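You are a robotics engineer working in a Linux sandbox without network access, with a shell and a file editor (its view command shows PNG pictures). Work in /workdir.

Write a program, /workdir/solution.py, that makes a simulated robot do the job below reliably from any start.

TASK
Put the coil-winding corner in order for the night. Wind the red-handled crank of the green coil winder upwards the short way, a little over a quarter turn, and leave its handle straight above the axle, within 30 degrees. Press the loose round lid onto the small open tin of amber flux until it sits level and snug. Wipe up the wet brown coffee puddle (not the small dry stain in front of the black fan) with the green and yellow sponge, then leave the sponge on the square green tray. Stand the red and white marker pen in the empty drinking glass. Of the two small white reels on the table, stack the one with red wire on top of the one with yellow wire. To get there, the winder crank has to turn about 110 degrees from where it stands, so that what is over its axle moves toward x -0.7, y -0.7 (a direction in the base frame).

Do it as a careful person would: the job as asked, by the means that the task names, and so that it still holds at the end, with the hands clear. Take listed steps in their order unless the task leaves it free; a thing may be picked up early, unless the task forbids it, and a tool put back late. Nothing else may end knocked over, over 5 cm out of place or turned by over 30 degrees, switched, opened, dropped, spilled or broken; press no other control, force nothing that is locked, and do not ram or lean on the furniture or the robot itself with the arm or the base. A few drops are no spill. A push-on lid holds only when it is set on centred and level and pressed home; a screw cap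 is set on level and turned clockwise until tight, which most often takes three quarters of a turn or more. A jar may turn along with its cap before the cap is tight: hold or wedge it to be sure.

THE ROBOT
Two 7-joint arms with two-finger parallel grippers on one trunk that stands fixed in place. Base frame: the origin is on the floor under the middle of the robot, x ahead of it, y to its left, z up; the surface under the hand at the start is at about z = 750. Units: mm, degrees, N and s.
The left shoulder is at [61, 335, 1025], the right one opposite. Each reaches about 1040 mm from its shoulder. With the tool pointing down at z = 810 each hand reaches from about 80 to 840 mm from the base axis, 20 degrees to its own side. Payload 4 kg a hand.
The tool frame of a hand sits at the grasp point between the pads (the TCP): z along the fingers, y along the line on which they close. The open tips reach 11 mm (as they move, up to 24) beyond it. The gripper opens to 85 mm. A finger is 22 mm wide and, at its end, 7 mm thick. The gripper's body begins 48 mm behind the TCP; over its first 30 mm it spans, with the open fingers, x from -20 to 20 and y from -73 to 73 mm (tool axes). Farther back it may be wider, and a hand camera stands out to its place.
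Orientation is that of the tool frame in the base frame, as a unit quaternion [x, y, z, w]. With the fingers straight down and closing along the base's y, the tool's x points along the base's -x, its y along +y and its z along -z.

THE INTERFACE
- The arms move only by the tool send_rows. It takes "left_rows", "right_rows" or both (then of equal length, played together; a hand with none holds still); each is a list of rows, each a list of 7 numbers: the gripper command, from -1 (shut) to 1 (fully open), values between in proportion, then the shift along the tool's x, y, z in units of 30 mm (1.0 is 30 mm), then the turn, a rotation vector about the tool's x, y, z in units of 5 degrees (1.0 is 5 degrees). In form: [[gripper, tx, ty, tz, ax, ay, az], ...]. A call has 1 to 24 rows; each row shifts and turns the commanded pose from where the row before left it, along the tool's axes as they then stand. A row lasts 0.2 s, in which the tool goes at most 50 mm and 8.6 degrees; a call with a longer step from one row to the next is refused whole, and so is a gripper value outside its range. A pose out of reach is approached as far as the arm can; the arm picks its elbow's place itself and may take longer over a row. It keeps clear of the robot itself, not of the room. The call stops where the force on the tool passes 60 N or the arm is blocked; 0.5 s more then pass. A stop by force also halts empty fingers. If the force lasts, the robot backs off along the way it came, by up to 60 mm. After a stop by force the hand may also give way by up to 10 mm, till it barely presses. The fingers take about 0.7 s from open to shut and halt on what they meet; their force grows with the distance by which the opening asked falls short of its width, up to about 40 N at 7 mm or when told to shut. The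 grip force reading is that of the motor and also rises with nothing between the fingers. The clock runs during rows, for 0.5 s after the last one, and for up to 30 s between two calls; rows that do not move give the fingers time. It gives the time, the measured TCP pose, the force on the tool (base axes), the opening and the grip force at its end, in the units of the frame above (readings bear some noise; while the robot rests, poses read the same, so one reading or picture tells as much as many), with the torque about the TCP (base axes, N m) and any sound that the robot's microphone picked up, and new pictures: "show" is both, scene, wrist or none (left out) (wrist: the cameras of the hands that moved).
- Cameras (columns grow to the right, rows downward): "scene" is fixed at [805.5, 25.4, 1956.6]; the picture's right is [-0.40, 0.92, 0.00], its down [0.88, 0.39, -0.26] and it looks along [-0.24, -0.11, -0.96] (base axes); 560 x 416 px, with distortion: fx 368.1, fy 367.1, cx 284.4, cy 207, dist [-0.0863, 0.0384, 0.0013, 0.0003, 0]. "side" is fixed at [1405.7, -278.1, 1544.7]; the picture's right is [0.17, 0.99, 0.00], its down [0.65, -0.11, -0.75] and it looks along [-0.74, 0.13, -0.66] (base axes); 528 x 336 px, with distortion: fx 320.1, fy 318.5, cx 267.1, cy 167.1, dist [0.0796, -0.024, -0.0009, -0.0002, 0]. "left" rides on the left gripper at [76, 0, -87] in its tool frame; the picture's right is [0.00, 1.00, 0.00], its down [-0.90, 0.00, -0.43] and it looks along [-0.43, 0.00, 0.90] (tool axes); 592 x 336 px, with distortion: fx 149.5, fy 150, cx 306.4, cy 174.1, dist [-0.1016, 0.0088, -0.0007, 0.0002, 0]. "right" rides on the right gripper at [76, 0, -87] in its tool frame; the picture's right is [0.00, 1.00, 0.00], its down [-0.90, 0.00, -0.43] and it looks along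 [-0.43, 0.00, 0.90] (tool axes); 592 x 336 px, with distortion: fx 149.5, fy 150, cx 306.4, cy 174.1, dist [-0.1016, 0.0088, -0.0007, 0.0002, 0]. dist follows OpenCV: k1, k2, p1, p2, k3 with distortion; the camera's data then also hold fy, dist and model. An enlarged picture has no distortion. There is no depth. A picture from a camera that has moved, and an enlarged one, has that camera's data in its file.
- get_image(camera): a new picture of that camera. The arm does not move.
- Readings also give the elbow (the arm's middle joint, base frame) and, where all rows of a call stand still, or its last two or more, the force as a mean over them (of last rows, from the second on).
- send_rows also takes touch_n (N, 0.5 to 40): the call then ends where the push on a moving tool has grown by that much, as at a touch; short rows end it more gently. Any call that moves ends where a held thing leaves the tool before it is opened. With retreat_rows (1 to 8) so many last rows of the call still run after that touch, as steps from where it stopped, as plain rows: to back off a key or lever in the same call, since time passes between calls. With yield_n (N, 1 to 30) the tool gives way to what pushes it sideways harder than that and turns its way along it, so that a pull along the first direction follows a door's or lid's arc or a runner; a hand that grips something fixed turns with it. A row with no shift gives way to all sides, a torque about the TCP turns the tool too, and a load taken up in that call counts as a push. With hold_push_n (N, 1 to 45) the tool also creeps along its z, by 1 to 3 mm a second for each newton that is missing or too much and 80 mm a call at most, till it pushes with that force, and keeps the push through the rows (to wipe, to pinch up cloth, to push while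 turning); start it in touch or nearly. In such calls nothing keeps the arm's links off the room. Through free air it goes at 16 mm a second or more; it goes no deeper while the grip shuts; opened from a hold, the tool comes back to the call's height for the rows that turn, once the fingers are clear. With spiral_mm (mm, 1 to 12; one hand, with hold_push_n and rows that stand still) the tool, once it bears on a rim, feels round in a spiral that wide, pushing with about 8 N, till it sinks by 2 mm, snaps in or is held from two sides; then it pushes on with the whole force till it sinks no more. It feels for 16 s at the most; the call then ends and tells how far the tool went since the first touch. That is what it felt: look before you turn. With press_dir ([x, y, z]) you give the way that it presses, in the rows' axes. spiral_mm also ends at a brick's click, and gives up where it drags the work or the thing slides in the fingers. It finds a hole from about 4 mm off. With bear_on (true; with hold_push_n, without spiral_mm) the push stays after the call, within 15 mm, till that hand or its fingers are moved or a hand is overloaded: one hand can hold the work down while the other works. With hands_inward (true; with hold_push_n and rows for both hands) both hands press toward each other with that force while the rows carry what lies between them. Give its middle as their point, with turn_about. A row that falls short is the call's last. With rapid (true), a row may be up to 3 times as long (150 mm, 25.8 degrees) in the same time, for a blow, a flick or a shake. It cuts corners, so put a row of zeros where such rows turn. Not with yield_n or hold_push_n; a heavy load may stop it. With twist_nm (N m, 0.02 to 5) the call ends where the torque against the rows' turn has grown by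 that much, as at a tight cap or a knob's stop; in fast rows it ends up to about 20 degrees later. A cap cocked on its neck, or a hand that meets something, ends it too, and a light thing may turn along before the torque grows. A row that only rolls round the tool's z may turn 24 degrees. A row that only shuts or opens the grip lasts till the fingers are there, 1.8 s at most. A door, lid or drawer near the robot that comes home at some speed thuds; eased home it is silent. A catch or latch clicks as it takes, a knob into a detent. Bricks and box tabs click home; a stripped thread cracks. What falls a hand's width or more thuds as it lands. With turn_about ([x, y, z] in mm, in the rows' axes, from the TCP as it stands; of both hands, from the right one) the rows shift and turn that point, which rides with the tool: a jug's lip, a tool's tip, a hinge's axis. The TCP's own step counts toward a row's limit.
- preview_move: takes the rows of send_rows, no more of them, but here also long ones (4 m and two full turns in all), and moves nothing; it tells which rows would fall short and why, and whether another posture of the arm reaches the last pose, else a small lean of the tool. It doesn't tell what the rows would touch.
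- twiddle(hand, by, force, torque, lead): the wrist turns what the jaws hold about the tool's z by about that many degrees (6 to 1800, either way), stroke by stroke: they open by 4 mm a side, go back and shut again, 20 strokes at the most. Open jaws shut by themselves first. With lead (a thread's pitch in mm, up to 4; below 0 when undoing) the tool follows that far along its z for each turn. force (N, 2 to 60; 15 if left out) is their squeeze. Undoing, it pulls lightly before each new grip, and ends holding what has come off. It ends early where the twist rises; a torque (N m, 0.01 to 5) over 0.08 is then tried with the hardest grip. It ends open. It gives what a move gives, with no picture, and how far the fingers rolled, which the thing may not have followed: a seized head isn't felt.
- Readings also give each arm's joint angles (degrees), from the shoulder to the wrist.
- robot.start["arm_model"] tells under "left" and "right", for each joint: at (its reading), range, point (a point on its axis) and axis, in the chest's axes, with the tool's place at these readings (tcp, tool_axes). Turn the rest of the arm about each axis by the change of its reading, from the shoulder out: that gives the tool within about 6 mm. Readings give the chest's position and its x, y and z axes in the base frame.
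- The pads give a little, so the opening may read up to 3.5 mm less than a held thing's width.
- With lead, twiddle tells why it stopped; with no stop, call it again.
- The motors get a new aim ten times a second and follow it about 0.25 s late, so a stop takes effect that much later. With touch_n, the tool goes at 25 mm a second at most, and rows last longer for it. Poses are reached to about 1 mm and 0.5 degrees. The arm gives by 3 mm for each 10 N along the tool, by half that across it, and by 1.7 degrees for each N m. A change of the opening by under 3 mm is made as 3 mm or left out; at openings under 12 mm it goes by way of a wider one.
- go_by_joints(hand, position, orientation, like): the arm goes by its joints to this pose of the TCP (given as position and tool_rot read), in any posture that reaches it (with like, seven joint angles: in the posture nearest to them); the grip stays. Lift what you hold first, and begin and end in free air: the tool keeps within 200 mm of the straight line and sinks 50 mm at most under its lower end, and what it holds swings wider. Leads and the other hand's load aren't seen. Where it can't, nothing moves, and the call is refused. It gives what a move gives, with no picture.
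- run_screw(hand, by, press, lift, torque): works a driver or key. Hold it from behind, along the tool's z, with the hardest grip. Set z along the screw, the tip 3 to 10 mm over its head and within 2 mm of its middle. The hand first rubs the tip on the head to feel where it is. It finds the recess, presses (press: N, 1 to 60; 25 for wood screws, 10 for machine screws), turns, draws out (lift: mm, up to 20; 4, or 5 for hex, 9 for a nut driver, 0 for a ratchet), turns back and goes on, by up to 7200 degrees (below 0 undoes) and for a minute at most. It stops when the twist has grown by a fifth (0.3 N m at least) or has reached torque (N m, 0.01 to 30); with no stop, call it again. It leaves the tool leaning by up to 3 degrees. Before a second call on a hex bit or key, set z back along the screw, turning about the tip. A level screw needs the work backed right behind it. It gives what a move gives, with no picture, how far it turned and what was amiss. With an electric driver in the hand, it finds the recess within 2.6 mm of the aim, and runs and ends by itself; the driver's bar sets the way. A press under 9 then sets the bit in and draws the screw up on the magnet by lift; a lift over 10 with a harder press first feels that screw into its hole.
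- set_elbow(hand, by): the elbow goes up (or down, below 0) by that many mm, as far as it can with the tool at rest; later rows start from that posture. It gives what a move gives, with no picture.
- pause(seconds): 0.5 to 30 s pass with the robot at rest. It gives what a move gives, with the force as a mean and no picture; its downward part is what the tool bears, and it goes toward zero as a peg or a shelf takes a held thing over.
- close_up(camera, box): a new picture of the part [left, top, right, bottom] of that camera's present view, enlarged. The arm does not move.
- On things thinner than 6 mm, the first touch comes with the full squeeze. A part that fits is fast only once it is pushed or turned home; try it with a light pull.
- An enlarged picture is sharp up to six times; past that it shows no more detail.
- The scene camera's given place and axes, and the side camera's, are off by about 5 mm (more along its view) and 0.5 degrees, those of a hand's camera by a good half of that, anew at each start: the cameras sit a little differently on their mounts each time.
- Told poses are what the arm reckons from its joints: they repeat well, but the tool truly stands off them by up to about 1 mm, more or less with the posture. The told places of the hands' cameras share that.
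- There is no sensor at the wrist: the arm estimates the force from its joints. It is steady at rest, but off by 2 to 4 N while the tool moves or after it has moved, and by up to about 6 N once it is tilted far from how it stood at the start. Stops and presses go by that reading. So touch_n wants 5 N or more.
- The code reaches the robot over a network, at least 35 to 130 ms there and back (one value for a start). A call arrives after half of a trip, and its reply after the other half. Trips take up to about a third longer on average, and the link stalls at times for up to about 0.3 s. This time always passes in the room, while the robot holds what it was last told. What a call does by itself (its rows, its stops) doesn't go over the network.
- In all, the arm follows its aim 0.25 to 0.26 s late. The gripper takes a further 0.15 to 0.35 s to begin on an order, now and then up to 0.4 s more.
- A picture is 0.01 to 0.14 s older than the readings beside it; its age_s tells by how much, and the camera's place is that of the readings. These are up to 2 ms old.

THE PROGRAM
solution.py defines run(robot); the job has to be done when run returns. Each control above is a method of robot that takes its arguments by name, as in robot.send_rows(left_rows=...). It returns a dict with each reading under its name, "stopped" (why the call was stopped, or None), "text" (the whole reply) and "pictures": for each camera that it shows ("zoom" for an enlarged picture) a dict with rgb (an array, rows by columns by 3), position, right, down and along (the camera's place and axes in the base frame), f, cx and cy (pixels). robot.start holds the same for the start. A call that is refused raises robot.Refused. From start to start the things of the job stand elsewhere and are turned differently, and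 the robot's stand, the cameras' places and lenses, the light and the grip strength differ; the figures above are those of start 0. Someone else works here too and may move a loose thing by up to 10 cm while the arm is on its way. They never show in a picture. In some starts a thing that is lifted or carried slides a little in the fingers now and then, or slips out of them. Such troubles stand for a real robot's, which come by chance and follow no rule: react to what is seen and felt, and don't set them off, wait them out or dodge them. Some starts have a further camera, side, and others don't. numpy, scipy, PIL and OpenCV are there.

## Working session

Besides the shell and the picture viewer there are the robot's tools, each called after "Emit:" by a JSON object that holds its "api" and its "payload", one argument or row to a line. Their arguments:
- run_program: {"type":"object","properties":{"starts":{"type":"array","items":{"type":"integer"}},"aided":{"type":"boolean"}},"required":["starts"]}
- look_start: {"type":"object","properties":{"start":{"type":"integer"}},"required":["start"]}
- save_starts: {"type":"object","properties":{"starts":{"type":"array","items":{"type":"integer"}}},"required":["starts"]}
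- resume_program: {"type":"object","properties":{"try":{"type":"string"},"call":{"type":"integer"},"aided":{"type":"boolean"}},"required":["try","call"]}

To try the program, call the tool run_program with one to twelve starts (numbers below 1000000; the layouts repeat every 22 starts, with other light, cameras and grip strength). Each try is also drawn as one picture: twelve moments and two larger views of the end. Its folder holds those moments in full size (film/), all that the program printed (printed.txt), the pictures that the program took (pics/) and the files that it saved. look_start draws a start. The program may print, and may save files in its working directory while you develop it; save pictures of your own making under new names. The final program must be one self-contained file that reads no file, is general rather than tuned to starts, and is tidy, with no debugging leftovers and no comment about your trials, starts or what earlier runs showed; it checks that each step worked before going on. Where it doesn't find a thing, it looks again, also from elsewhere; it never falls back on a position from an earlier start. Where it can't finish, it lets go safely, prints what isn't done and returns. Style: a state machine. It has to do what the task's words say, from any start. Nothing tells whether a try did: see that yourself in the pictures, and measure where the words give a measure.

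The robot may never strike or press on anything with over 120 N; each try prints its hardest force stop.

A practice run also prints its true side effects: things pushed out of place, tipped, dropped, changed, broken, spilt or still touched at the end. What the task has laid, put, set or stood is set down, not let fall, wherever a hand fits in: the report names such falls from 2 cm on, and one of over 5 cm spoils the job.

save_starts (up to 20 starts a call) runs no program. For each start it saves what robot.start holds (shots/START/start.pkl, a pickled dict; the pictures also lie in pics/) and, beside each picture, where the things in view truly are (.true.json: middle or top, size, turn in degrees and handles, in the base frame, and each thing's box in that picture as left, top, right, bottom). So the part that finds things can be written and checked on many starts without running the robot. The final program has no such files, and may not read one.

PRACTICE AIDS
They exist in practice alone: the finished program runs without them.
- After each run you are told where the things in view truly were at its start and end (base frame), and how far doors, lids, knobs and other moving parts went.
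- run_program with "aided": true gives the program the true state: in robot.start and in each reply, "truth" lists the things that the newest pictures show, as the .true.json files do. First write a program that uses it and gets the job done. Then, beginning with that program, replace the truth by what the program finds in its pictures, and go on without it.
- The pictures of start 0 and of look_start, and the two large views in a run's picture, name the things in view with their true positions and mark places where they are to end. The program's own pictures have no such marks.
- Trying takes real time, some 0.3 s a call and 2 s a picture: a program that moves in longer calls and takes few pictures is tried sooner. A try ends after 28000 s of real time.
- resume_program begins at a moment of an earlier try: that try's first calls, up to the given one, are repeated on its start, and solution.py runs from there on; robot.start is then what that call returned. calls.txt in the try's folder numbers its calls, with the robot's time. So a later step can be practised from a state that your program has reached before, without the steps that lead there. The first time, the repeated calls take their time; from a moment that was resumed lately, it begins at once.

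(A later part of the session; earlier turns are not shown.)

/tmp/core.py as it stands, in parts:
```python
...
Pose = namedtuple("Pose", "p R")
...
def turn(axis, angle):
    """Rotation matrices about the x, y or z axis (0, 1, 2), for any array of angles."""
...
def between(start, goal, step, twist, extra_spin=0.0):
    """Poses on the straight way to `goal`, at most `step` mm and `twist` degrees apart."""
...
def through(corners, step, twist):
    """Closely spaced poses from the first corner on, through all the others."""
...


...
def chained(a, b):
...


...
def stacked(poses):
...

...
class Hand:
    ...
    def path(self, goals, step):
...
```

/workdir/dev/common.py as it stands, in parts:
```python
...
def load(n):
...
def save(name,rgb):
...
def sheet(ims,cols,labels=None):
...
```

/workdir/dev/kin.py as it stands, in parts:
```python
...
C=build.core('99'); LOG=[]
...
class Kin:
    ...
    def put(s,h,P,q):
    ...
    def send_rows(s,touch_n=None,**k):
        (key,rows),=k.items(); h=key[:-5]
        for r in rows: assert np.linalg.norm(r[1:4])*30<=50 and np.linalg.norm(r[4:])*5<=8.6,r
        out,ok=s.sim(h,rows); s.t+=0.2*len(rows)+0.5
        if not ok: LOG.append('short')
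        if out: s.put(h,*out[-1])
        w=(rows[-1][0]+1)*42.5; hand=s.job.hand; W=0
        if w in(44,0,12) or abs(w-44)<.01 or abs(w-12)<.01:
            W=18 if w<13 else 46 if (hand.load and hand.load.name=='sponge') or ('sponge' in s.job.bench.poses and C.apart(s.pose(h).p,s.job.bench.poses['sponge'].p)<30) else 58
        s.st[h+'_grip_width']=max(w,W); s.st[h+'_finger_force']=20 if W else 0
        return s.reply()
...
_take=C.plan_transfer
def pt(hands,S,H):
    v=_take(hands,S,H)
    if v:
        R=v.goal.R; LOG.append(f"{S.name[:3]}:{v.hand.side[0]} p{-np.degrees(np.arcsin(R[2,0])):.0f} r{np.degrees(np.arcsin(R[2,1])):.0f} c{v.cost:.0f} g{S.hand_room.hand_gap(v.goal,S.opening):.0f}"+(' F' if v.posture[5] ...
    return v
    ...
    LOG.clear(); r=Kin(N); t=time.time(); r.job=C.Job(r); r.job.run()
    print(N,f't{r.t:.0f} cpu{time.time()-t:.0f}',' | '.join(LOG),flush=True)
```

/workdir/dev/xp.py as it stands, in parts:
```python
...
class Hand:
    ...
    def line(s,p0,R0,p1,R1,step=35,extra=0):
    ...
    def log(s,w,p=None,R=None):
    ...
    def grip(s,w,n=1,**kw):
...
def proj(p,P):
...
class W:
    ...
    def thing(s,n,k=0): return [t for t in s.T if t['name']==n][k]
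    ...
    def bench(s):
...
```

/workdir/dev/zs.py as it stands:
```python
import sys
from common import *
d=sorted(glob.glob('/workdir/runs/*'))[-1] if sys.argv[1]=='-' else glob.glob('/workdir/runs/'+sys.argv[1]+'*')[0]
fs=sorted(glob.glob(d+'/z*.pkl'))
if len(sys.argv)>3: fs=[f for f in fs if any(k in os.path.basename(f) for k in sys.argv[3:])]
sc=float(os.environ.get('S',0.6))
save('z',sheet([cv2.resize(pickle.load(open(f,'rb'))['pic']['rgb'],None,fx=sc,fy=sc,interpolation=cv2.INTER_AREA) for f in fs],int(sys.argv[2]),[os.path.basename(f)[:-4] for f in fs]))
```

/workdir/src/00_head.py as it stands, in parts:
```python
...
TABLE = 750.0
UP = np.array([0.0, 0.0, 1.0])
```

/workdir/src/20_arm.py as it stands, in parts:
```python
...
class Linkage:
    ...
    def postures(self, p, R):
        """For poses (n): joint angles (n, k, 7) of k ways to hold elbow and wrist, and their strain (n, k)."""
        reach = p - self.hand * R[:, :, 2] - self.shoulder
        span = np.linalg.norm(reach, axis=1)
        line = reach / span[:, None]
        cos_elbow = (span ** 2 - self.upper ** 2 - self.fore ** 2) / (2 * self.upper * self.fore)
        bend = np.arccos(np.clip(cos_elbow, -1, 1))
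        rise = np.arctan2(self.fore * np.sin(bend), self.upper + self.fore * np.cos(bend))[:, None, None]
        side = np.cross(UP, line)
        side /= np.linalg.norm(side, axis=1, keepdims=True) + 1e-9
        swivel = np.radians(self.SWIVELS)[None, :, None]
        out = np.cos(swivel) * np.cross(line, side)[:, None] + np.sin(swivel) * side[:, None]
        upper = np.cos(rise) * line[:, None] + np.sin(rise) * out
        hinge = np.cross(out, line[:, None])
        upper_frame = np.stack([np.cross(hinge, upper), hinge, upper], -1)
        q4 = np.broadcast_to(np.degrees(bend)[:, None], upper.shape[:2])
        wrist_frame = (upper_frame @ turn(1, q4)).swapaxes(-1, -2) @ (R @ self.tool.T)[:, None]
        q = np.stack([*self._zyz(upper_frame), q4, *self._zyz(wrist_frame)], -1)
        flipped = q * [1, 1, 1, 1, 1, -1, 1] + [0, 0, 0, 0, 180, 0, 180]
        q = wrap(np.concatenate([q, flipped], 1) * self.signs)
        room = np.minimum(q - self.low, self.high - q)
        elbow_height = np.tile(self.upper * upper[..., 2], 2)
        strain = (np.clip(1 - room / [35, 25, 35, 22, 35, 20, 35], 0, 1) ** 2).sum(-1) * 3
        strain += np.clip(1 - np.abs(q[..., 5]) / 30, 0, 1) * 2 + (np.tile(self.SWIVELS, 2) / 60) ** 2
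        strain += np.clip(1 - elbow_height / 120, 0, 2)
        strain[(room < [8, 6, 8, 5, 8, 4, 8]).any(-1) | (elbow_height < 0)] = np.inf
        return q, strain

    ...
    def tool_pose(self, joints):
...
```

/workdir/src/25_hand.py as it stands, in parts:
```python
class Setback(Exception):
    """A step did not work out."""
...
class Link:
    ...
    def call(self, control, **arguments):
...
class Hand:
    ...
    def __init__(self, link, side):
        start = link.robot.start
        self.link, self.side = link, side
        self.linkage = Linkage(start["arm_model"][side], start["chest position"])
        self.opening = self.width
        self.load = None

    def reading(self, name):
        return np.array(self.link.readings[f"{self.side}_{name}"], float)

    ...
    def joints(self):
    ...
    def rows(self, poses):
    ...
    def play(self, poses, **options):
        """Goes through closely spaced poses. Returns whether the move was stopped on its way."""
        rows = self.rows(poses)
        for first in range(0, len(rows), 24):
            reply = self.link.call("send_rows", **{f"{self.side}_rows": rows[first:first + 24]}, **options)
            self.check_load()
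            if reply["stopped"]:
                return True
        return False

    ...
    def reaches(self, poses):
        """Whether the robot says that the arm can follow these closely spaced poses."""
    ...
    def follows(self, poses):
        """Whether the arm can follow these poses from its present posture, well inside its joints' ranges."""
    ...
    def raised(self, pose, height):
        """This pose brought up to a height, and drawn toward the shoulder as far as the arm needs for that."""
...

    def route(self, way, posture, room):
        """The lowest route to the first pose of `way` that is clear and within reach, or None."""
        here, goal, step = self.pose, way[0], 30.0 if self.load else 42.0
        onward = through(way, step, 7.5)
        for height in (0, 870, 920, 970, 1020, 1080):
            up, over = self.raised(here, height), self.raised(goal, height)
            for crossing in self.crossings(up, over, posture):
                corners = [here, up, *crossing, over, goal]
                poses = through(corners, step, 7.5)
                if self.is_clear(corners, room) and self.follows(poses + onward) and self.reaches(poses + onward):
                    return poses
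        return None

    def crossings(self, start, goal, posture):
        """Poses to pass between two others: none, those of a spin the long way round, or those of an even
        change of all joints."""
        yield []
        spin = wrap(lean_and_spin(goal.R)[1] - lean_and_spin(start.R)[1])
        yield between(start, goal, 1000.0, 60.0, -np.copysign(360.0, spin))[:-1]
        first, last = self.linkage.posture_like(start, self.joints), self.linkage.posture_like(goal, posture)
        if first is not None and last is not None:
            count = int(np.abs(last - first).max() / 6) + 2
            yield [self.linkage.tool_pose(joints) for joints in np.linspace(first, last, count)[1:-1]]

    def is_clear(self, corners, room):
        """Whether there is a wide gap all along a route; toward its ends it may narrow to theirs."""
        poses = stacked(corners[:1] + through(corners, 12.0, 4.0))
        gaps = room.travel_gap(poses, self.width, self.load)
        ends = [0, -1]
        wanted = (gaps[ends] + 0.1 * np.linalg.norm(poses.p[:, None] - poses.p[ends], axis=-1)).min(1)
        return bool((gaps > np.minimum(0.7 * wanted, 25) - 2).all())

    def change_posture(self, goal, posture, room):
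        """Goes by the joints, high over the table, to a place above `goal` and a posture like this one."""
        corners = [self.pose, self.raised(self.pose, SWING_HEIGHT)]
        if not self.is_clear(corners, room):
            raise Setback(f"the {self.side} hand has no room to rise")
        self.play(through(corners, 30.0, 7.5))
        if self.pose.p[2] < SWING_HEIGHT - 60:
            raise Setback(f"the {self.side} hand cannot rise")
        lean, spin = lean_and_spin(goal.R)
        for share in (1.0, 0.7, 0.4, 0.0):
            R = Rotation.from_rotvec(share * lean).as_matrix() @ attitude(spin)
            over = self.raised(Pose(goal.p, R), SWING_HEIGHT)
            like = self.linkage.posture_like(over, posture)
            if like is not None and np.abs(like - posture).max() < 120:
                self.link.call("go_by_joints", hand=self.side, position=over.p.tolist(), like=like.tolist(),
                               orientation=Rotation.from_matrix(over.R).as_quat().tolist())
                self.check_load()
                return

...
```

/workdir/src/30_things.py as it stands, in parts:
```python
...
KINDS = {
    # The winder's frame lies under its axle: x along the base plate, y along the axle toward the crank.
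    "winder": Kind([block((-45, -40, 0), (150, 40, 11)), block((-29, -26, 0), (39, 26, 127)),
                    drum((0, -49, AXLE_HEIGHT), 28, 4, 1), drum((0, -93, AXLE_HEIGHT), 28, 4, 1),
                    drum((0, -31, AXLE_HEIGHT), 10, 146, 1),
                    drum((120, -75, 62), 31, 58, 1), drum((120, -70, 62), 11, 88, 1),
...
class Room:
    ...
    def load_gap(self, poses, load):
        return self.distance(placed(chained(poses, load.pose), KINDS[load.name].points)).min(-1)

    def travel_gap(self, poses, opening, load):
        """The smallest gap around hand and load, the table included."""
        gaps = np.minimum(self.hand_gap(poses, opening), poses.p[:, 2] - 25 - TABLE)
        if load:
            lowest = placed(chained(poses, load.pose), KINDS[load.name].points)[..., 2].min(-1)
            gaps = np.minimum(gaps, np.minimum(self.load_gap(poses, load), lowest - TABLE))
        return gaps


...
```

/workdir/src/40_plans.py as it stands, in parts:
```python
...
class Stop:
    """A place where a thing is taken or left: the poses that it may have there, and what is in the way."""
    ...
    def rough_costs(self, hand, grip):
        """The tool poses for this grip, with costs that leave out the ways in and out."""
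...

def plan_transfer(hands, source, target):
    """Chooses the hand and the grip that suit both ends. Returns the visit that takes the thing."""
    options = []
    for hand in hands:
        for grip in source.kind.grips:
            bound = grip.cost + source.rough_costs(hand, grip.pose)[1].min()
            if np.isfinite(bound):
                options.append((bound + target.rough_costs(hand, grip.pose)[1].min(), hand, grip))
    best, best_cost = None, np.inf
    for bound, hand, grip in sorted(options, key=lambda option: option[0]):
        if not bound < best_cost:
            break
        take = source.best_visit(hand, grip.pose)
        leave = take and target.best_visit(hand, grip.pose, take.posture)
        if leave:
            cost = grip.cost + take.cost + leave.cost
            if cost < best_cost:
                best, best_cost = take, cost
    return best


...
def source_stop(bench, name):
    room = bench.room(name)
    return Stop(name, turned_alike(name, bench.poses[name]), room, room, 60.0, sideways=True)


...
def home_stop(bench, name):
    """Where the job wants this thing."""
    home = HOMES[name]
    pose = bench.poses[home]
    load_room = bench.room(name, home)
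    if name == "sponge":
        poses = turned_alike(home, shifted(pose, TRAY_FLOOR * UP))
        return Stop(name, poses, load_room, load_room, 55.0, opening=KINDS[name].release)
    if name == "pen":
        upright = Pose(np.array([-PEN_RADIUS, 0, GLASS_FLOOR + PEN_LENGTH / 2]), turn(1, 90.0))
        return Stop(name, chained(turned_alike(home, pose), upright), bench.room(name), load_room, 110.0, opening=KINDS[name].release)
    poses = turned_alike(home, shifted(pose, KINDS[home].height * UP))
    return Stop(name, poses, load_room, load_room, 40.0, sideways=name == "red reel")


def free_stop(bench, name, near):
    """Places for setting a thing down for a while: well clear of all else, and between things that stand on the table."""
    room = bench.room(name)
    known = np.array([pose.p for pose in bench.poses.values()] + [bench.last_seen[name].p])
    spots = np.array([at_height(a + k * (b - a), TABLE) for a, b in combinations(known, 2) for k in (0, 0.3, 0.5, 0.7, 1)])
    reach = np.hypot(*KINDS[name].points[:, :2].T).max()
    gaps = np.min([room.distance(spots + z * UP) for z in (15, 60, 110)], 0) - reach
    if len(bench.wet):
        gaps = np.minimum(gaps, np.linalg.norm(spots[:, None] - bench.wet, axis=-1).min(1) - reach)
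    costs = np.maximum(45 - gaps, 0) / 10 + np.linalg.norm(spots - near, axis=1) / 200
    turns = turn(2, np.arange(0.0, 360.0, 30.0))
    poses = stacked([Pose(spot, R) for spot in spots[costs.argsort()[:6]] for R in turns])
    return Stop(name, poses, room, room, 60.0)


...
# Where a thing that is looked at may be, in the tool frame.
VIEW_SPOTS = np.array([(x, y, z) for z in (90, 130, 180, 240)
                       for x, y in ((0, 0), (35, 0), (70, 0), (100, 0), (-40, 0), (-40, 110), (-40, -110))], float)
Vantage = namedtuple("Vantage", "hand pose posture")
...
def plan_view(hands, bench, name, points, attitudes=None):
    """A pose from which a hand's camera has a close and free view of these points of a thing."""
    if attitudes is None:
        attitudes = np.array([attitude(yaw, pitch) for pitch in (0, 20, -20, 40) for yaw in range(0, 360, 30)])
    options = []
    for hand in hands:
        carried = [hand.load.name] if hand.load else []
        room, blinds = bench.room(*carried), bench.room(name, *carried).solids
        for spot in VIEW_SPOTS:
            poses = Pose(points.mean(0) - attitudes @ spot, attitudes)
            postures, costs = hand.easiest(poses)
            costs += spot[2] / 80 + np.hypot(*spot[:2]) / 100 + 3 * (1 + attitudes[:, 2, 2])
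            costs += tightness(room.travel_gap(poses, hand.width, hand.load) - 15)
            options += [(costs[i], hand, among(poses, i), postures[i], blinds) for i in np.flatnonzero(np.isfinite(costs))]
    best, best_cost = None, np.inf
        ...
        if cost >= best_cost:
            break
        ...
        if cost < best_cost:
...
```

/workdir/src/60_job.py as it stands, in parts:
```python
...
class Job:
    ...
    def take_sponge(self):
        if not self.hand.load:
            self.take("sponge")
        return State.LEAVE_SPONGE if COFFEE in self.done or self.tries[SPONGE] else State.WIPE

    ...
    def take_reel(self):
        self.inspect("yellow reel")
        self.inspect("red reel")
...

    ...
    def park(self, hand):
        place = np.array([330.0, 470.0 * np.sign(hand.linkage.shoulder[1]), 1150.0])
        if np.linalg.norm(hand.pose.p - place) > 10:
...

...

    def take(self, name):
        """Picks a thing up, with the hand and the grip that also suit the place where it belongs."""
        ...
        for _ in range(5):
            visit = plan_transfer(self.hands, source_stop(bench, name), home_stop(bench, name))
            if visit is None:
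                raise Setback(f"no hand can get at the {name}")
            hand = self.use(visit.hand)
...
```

View /workdir/view/z.png

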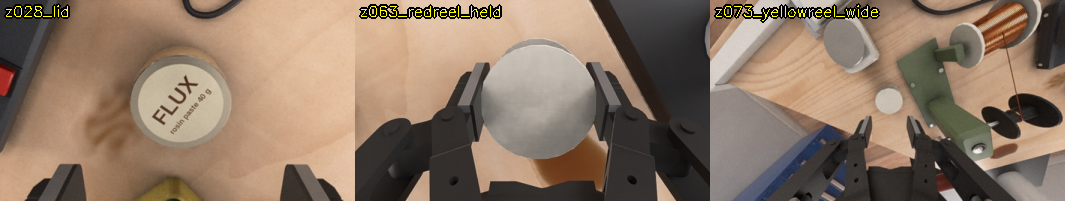

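```bash
cd /workdir; python3 - <<'EOF'
p='src/20_arm.py'; s=open(p).read()
s=s.replace('''        strain[(room <''','''        # With the upper arm upright, the shoulder may turn over into a posture that cannot reach far.
        slope = 90 - np.degrees(np.arcsin(line[:, 2]) + rise[:, 0, 0])
        strain += 3 * np.clip(1 - slope[:, None] / 12, 0, 3) ** 2
        strain[(room <''')
open(p,'w').write(s)

p='src/25_hand.py'; s=open(p).read()
a=s.index('    def route('); b=s.index('    def crossings(')
s=s[:a]+'''    def route(self, way, posture, room):
        """A route to the first pose of `way` that is clear and within reach, or None.

        It stays as low as it can, so that a thing that slips does not fall far.
        """
        here, goal, step = self.pose, way[0], 28.0 if self.load else 42.0
        if self.joints[1] < 0:
            return None
        onward = through(way, step, 7.5)
        for height in (0, 900, 1000):
            up, over = self.raised(here, height), self.raised(goal, height)
            for crossing in self.crossings(up, over, posture):
                corners = [here, *self.lifted_clear([up] + through([up, *crossing, over], step / 1.5, 7.0), room), goal]
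                poses = through(corners, step, 7.5)
                if self.is_clear(corners, room) and self.follows(poses + onward) and self.reaches(poses + onward):
                    return poses
        return None

    def lifted_clear(self, poses, room):
        """These poses, each raised as little as takes it well over all that is in the way."""
        p, R = stacked(poses)
        lifts = np.arange(0.0, 330.0, 15.0)
        gaps = room.travel_gap(Pose(p + lifts[:, None, None] * UP, R), self.width, self.load)
        wanted = np.minimum(self.gap_by_ends(p, gaps[:, [0, -1]].min(0)), 20 if self.load else 32)
        needed = np.where(gaps < wanted - 1, lifts[:, None] + 15, 0).max(0)
        steps = np.abs(np.arange(len(p)) - np.arange(len(p))[:, None])
        heights = (np.where(needed > 0, p[:, 2] + needed, 0) - 18 * np.maximum(steps - 1, 0)).max(1)
        return [self.raised(pose, height) for pose, height in zip(poses, heights)]

    @staticmethod
    def gap_by_ends(places, end_gaps):
        """The gap that a route can be asked to keep, which may narrow toward its ends to theirs."""
        return (end_gaps + 0.15 * np.linalg.norm(places[:, None, :2] - places[[0, -1], :2], axis=-1)).min(1)

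'''+s[b:]
a=s.index('    def is_clear('); b=s.index('    def change_posture(')
s=s[:a]+'''    def is_clear(self, corners, room):
        poses = stacked(corners[:1] + through(corners, 12.0, 4.0))
        gaps = room.travel_gap(poses, self.width, self.load)
        return bool((gaps > np.minimum(0.5 * self.gap_by_ends(poses.p, gaps[[0, -1]].clip(None, 14)), 12) - 2).all())

'''+s[b:]
s=s.replace("[self.linkage.tool_pose(joints) for joints in np.linspace(first, last, count)[1:-1]]","[self.linkage.tool_pose(joints) for joints in np.linspace(first, last, count)[1:-1]]")
s=s.replace('''        rows = self.rows(poses)
        for first in range(0, len(rows), 24):
            reply = self.link.call("send_rows", **{f"{self.side}_rows": rows[first:first + 24]}, **options)
''','''        rows, self.heard = self.rows(poses), ""
        for first in range(0, len(rows), 24):
            reply = self.link.call("send_rows", **{f"{self.side}_rows": rows[first:first + 24]}, **options)
            self.heard += reply["text"].partition("heard:")[2].partition("\\n")[0]
''').replace("        self.load = None\n\n    def reading","        self.load = None\n        self.heard = \"\"\n\n    def reading")
open(p,'w').write(s)

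p='src/30_things.py'; s=open(p).read()
s=s.replace("poses.p[:, 2] - 25 - TABLE)","poses.p[..., 2] - 18 - TABLE)").replace("lowest - TABLE))","lowest + 5 - TABLE))")
s=s.replace("chained(poses, load.pose), KINDS[load.name].points)","chained(poses, load.pose), KINDS[load.name].points)")
open(p,'w').write(s)

p='src/40_plans.py'; s=open(p).read()
s=s.replace("room, room, 60.0, sideways=True)","room, room, 24.0, sideways=True)").replace("return Stop(name, poses, room, room, 60.0)","return Stop(name, poses, room, room, 24.0)")
s=s.replace("load_room, 55.0, opening","load_room, 45.0, opening").replace("load_room, 40.0, sideways","load_room, 22.0, sideways").replace("load_room, 110.0,","load_room, 105.0,")
s=s.replace("for z in (90, 130, 180, 240)\n","for z in (55, 90, 130, 180, 240)\n")
s=s.replace("costs += spot[2] / 80 +","costs += (spot[2] / 35 if hand.load else abs(spot[2] - 90) / 80) +")
s=s.replace("hand.width, hand.load) - 15)","hand.width, hand.load) - (5 if hand.load else 15))")
s=s.replace('''def plan_transfer(hands, source, target):
    """Chooses the hand and the grip that suit both ends. Returns the visit that takes the thing."""''','''def plan_transfer(hands, source, target, on_the_way=()):
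    """Chooses the hand and the grip that suit both ends, and the stops between. Returns the visit that takes the thing."""''')
s=s.replace('''                options.append((bound + target.rough_costs(hand, grip.pose)[1].min(), hand, grip))''','''                extra = sum(min(stop.rough_costs(hand, grip.pose)[1].min(), 15.0) for stop in on_the_way)
                options.append((bound + extra + target.rough_costs(hand, grip.pose)[1].min(), hand, grip, extra))''')
s=s.replace("for bound, hand, grip in sorted","for bound, hand, grip, extra in sorted").replace("cost = grip.cost + take.cost + leave.cost","cost = grip.cost + extra + take.cost + leave.cost")
s=s.replace('''def free_stop(''','''def wiping_stops(bench):
    """The sponge on the far and on the near side of the wet places."""
    room, turns = bench.room("sponge"), turn(2, np.arange(0.0, 360.0, 30.0))
    rim = bench.wet[[bench.wet[:, 0].argmin(), bench.wet[:, 0].argmax()]] if len(bench.wet) else []
    return [Stop("sponge", Pose(np.tile(place, (len(turns), 1)), turns), room, room, 24.0, opening=46.0) for place in rim]


def free_stop(''')
open(p,'w').write(s)

p='src/60_job.py'; s=open(p).read()
s=s.replace("np.array([330.0, 470.0 * np.sign(hand.linkage.shoulder[1]), 1150.0])","hand.linkage.shoulder + [360.0, 170.0 * np.sign(hand.linkage.shoulder[1]), 75.0]")
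s=s.replace("            self.take(\"sponge\")\n","            self.take(\"sponge\", wiping_stops(self.bench))\n").replace("def take(self, name):","def take(self, name, on_the_way=()):")
s=s.replace("home_stop(bench, name))\n            if visit is None:\n                raise Setback(f\"no hand","home_stop(bench, name), on_the_way)\n            if visit is None:\n                raise Setback(f\"no hand")
open(p,'w').write(s)
p='dev/kin.py'; s=open(p).read()
s=s.replace("def pt(hands,S,H):\n    v=_take(hands,S,H)","def pt(hands,S,H,*a):\n    v=_take(hands,S,H,*a)")
s=s.replace("        if out: s.put(h,*out[-1])\n","        if out: s.put(h,*out[-1])\n        L=s.job.hand.load\n        if L and out: s.mingap[L.name[:3]]=max(s.mingap.get(L.name[:3],0),*[round(C.chained(P,L.pose).p[2]-750) for P,_ in out])\n")
s=s.replace("' | '.join(LOG),flush","' | '.join(LOG),list(r.mingap.values()),flush")
open(p,'w').write(s)
EOF
cd dev; cat > kall.sh <<'EOF'
(timeout 570 python3 kin.py 0 1 2 3 4 5 6 7 8 9 10 > /tmp/a.txt 2>&1 & timeout 570 python3 kin.py 11 12 13 14 15 16 17 18 19 20 21 > /tmp/b.txt 2>&1; wait); cat /tmp/a.txt /tmp/b.txt | sed 's/p-0 r0 //g; s/p0 r0 //g'
EOF
export OPENBLAS_NUM_THREADS=1; sh kall.sh
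```

```text
0 t182 cpu47 lid:r c0 g40 | spo:r c0 g20 | pen:r p-15 r0 c0 g27 | red:l p10 r0 c0 g48 [57, 56, 187, 72]
1 t198 cpu31 lid:l c0 g33 | spo:r c1 g54 | pen:r p-15 r0 c0 g30 | red:l p20 r0 c1 g22 [57, 54, 193, 183]
2 t181 cpu31 lid:r c0 g40 | spo:r c0 g54 | pen:r p-15 r14 c1 g32 | red:l p-10 r0 c0 g48 [57, 53, 192, 69]
3 t198 cpu60 lid:r c0 g40 | spo:r c0 g34 | pen:r p-30 r0 c0 g33 | red:l p-30 r0 c0 g42 [57, 64, 192, 188]
4 t179 cpu57 lid:r c0 g40 | spo:r c0 g54 | pen:r c1 g16 | red:r c0 g49 [57, 54, 187, 61]
5 t188 cpu43 lid:r p8 r0 c1 g41 | spo:r p12 r0 c0 g35 | pen:r p-15 r0 c0 g38 | red:l p10 r0 c1 g24 [65, 55, 193, 72]
6 t186 cpu31 lid:l c0 g40 | spo:r c1 g20 | pen:r p-30 r0 c0 g33 | red:l c0 g34 [57, 53, 189, 68]
7 t183 cpu36 lid:r c0 g23 | spo:r c0 g44 | pen:r p-15 r0 c0 g38 | red:l p-10 r0 c0 g48 [57, 58, 193, 67]
8 t190 cpu13 lid:r c0 g36 | spo:r c0 g54 | pen:r p-15 r0 c0 g20 | red:l p-70 r0 c6 g9 [57, 53, 187, 58]
9 t186 cpu24 SWING | lid:r c0 g40 | spo:r c0 g53 | pen:r p-15 r14 c0 g32 | red:l c0 g28 [64, 53, 193, 70]
10 t184 cpu27 lid:r c0 g40 | spo:r c0 g54 | pen:r p-15 r0 c0 g38 | red:r c0 g48 [57, 59, 193, 68]
11 t178 cpu34 lid:r c0 g30 | spo:r c0 g46 | pen:r p15 r0 c0 g28 | red:r c0 g19 [57, 54, 192, 68]
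12 t208 cpu23 lid:l c0 g40 | spo:r c1 g49 | pen:r p15 r0 c0 g38 | red:l p-70 r0 c4 g8 F [57, 54, 190, 67]
13 t177 cpu33 SWING | lid:l c0 g24 | spo:l c0 g54 | pen:r p-15 r0 c0 g38 | red:l p10 r0 c0 g34 [57, 57, 193, 88]
14 t190 cpu29 lid:r c0 g37 | spo:r p12 r0 c2 g7 | pen:r p-15 r0 c1 g38 | red:l p-10 r0 c0 g17 [57, 55, 193, 189]
15 t223 cpu28 lid:r p8 r0 c1 g30 | spo:r p24 r0 c0 g37 | pen:r p15 r0 c0 g28 | red:l p-10 r0 c1 g48 [65, 73, 192, 190]
16 t206 cpu15 lid:r c0 g40 | spo:r c0 g52 | pen:r p-15 r0 c0 g33 | red:l p-70 r0 c17 g6 [57, 51, 193, 186]
17 t191 cpu42 lid:r c0 g32 | spo:r c0 g54 | pen:r p15 r7 c1 g16 | red:r p-40 r0 c0 g38 [57, 53, 192, 100]
18 t184 cpu19 lid:r c0 g40 | spo:r c0 g42 | pen:r p15 r0 c0 g30 | red:l p-10 r0 c9 g6 [57, 64, 192, 158]
19 t194 cpu46 lid:l c0 g40 | spo:r c1 g11 | pen:r p-15 r0 c0 g38 | red:l p10 r0 c0 g30 [57, 53, 193, 72]
20 t186 cpu27 lid:l c0 g36 | spo:l p-12 r0 c1 g12 | pen:r p15 r0 c0 g38 | red:l p-30 r0 c1 g24 [57, 50, 192, 66]
21 t198 cpu29 lid:r c0 g40 | spo:r c0 g34 | pen:r p-15 r0 c0 g33 | red:r p50 r0 c2 g9 [57, 53, 193, 177]
```

```bash
cd /workdir/dev
python3 - <<'EOF'
from common import *
from xp import proj
from lay import bench
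def mosaic(run,z=750,sc=1.0,cam='scene'):
    fs=sorted(glob.glob(f'/workdir/runs/{run}/z*.pkl'))[:14]
    Z=[pickle.load(open(f,'rb')) for f in fs if 'survey' in f]
    w=Z[0]['poses']['winder']; 
    V,U=np.meshgrid(np.arange(220,-950,-1/sc),np.arange(220,-400,-1/sc))
    P=w[0]+U[...,None]*w[1][:,0]+V[...,None]*w[1][:,1]; P[...,2]=z
    out=np.zeros(U.shape+(3,),np.uint8); best=np.zeros(U.shape)
    for q in Z:
        if q['cam']!=cam: continue
        p=q['pic']; u,v=proj(p,P); h,ww=p['rgb'].shape[:2]
        m=np.minimum(np.minimum(u,ww-u),np.minimum(v,h-v))
        im=cv2.remap(p['rgb'],u.astype(np.float32),v.astype(np.float32),cv2.INTER_CUBIC)
        out[m>best]=im[m>best]; best=np.maximum(best,m)
    return out,Z
a,Z=mosaic('010_start34',765); b,_=mosaic('010_start14',765)
for q in Z[2:5]: print({k:(np.round(v,3) if k!='rgb' else v.shape) for k,v in q['pic'].items() if k in('rgb','f','cx','cy','along','position')})
save('z',sheet([a,b],1))
EOF
```

```text
{'position': array([ 209.5,  -49.7, 2293.2]), 'along': array([ 0.139,  0.039, -0.99 ]), 'f': np.float64(1333.3), 'cx': np.float64(775.2), 'cy': np.float64(567.3), 'rgb': (414, 560, 3)}
{'position': array([ 209.5,  -49.7, 2293.2]), 'along': array([ 0.139,  0.039, -0.99 ]), 'f': np.float64(1360.9), 'cx': np.float64(784.5), 'cy': np.float64(206.1), 'rgb': (414, 560, 3)}
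{'position': array([ 209.5,  -49.7, 2293.2]), 'along': array([ 0.139,  0.039, -0.99 ]), 'f': np.float64(1367.6), 'cx': np.float64(293.6), 'cy': np.float64(570.8), 'rgb': (414, 560, 3)}
```

View /workdir/view/z.png

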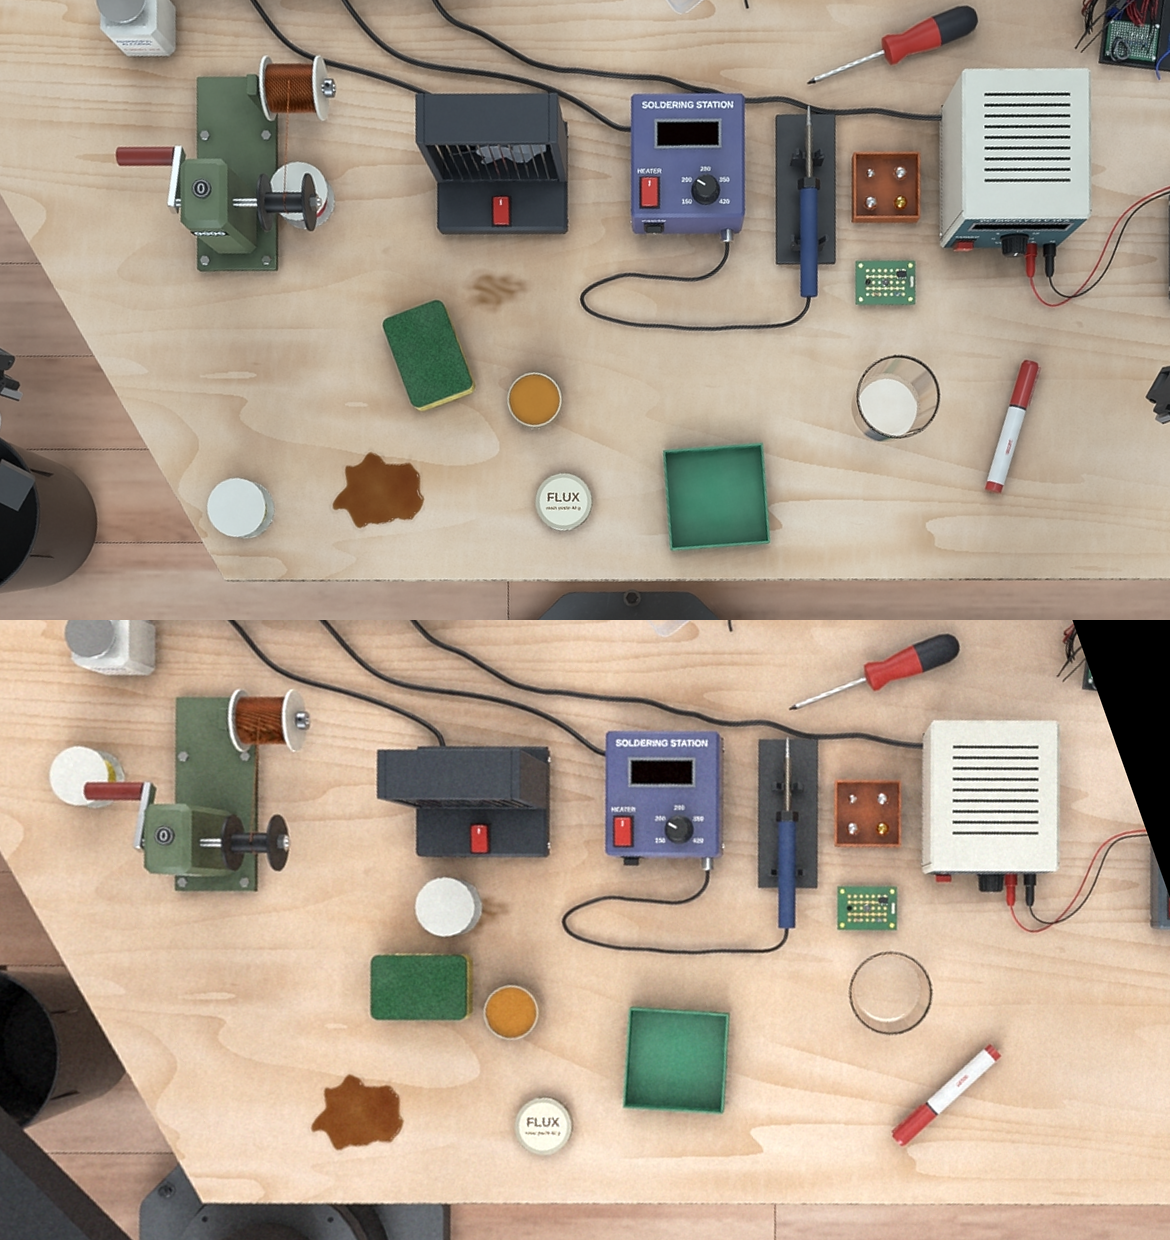

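```bash
cd /workdir/dev; python3 - <<'EOF'
from common import *
ims=[];lab=[]
for tag,picks in (('glass.',[('010_start34',0),('010_start34',1),('010_start38',0),('010_start21',2)]),('pen_held',[('010_start34',0),('010_start34',1),('010_start17',1),('009_start2',1)]),('winder.',[('010_start34',0),('010_start38',1),('010_start17',1),('010_start21',2)]),('reel.',[('010_start18',2),('010_start38',2),('010_start17',4),('010_start17',-1)])):
    for r,k in picks:
        f=sorted(glob.glob(f'/workdir/runs/{r}/z*{tag}*pkl'))[k]; ims.append(cv2.resize(pickle.load(open(f,'rb'))['pic']['rgb'],None,fx=.65,fy=.65,interpolation=cv2.INTER_AREA)); lab.append(r[-2:]+os.path.basename(f)[:-4])
save('z',sheet(ims,4,lab))
EOF
```

```text
(no output)
```

View /workdir/view/z.png

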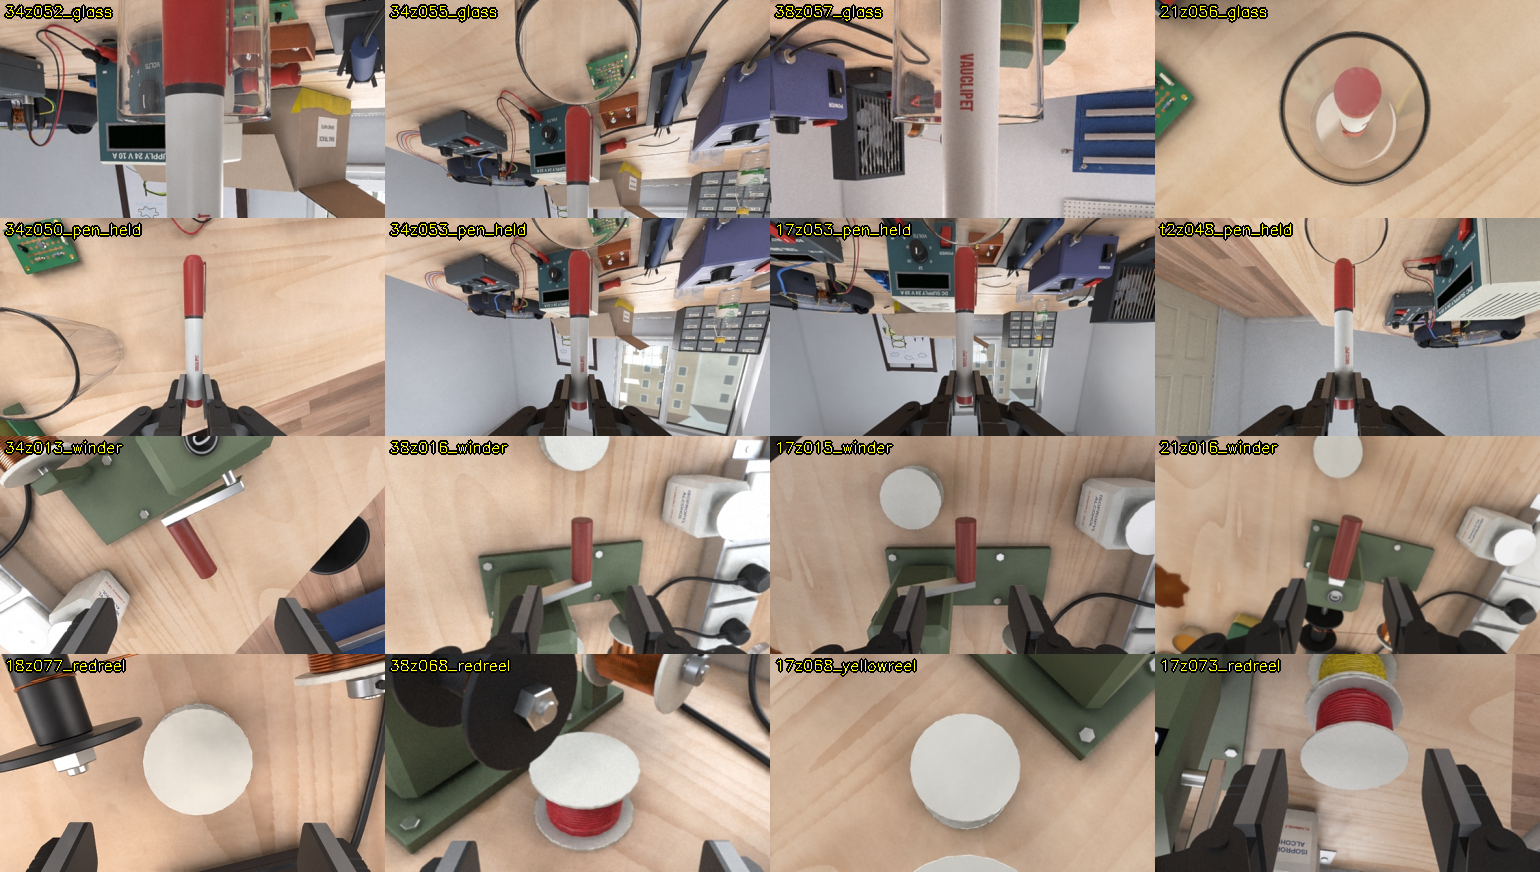

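```bash
cd /workdir/dev; cat > data.py <<'EOF'
from common import *
from xp import proj
def recs(pattern='*',tags=None):
    for d in sorted(glob.glob('/workdir/runs/'+pattern)):
        for f in sorted(glob.glob(d+'/z[0-9][0-9][0-9]_*.pkl')):
            tag=os.path.basename(f)[5:-4]
            if tag=='start' or (tags and tag not in tags): continue
            z=pickle.load(open(f,'rb')); z['tag']=tag; z['id']=os.path.basename(d).replace('_start','s')+'/'+os.path.basename(f)[1:4]; z['run']=d
            yield z
EOF
python3 - <<'EOF'
from data import *
import collections
S=collections.defaultdict(list)
def samp(p,P):
    u,v=proj(p,P); h,w=p['rgb'].shape[:2]; ok=(u>1)&(u<w-2)&(v>1)&(v<h-2)&((P-p['position'])@p['along']>0)
    return np.median(p['rgb'][v[ok].round().astype(int),u[ok].round().astype(int)].astype(float),0) if ok.mean()>.8 else None
def feat(c): c=np.log(c+8); return np.array([c[0]-c[1],c[2]-c[1],c.mean()])
rng=np.random.default_rng(0); D=rng.uniform(-1,1,(200,3))*[1,1,0]
for z in recs():
    p=z['pic']; f=np.log(p['rgb'].reshape(-1,3)+8.); a=f[:,0]-f[:,1]; b=f[:,2]-f[:,1]
    m=(a>0.06)&(a<0.3)&(b<-0.08)&(b>-0.35)&(f.mean(1)>4.5)
    if m.mean()<0.15: continue
    wood=np.array([np.median(a[m]),np.median(b[m]),np.median(f[m].mean(1))]); k='S' if z['cam']=='scene' else 'W'
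    S[k+' wood'].append(wood)
    held=[l[0] for l in z['loads'].values() if l]
    for name,zz,off,half in (('lid',9,[0,0],[14,14]),('tin',19,[0,0],[12,12]),('sponge',32,[0,0],[30,20]),('tray',2,[0,0],[25,25]),('yellow reel',36,[0,0],[15,15]),('pen',16,[45,0],[10,3]),('pen',16,[-20,0],[15,3]),('winder',10,[100,0],[20,15]),('winder',126,[15,0],[8,12]),('winder',83,[50,70],[3,18]),('winder',0,[-260,-156],[12,12])):
        tag=name.replace(' ','') if off[0]!=-260 else 'puddle'
        if k=='W' and z['tag']!=tag or held and (name in held or tag!='puddle'): continue
        if k=='S' and int(z['id'][-3:])>15: continue
        if name in('lid','sponge') and z['poses'][name][0][2]>751 or (zz==83 and z['crank']<100): continue
        o,R=z['poses'][name]; c=samp(p,o+(D*[*half,0]+[*off,zz])@R.T)
        if c is not None: S[f'{k} {tag}{zz}{off}'].append(feat(c)-wood)
for k in sorted(S):
    v=np.array(S[k]); print(f'{k:28s}{len(v):4d}',*[f"{np.percentile(v[:,i],4):6.2f}{np.median(v[:,i]):6.2f}{np.percentile(v[:,i],96):6.2f} |" for i in range(3)])
EOF
```

```text
S lid9[0, 0]                  20  -0.14 -0.13 -0.12 |   0.06  0.07  0.12 |   0.21  0.25  0.32 |
S pen16[-20, 0]               18  -0.17 -0.13 -0.02 |   0.03  0.13  0.15 |  -0.18  0.20  0.28 |
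S pen16[45, 0]                21   0.35  0.63  0.74 |   0.04  0.10  0.13 |  -0.72 -0.52 -0.40 |
S puddle0[-260, -156]         22   0.32  0.38  0.43 |  -0.53 -0.50 -0.47 |  -0.98 -0.93 -0.82 |
S sponge32[0, 0]              24  -0.66 -0.64 -0.62 |  -0.21 -0.20 -0.18 |  -0.94 -0.88 -0.83 |
S tin19[0, 0]                 24   0.19  0.24  0.25 |  -0.68 -0.59 -0.35 |  -0.50 -0.42 -0.30 |
S tray2[0, 0]                 22  -0.70 -0.68 -0.65 |  -0.08 -0.07 -0.06 |  -0.55 -0.51 -0.48 |
S winder10[100, 0]            17  -0.30 -0.26 -0.24 |  -0.07 -0.05 -0.03 |  -0.63 -0.53 -0.44 |
S winder126[15, 0]            20  -0.30 -0.25 -0.21 |  -0.05 -0.04 -0.02 |  -0.51 -0.46 -0.29 |
S winder83[50, 70]            17  -0.08  0.31  0.59 |  -0.01  0.04  0.10 |  -0.80 -0.45  0.19 |
S wood                       270   0.08  0.17  0.25 |  -0.18 -0.15 -0.12 |   4.92  5.17  5.26 |
S yellowreel36[0, 0]          19  -0.20 -0.17 -0.14 |   0.11  0.12  0.13 |   0.18  0.33  0.42 |
W lid9[0, 0]                  32  -0.12 -0.11 -0.10 |   0.04  0.04  0.06 |   0.13  0.16  0.20 |
W pen16[-20, 0]               38  -0.17 -0.14 -0.12 |   0.13  0.14  0.15 |   0.08  0.16  0.30 |
W pen16[45, 0]                37   0.52  0.66  0.82 |   0.10  0.12  0.14 |  -0.74 -0.60 -0.44 |
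W puddle0[-260, -156]         30   0.03  0.34  0.43 |  -0.58 -0.43 -0.03 |  -1.10 -0.92 -0.03 |
W sponge32[0, 0]              30  -0.66 -0.63 -0.60 |  -0.20 -0.18 -0.16 |  -1.04 -0.94 -0.84 |
W winder10[100, 0]            48  -0.25 -0.23 -0.22 |  -0.05 -0.04 -0.01 |  -0.61 -0.56 -0.49 |
W winder126[15, 0]            32  -0.25 -0.23 -0.21 |  -0.03 -0.02  0.02 |  -0.51 -0.47 -0.38 |
W winder83[50, 70]            34   0.36  0.45  0.58 |   0.05  0.08  0.11 |  -0.82 -0.67 -0.59 |
W wood                      1121   0.11  0.16  0.21 |  -0.19 -0.16 -0.12 |   5.03  5.16  5.28 |
W yellowreel36[0, 0]          29  -0.16 -0.14 -0.14 |   0.12  0.12  0.13 |   0.16  0.20  0.23 |
```

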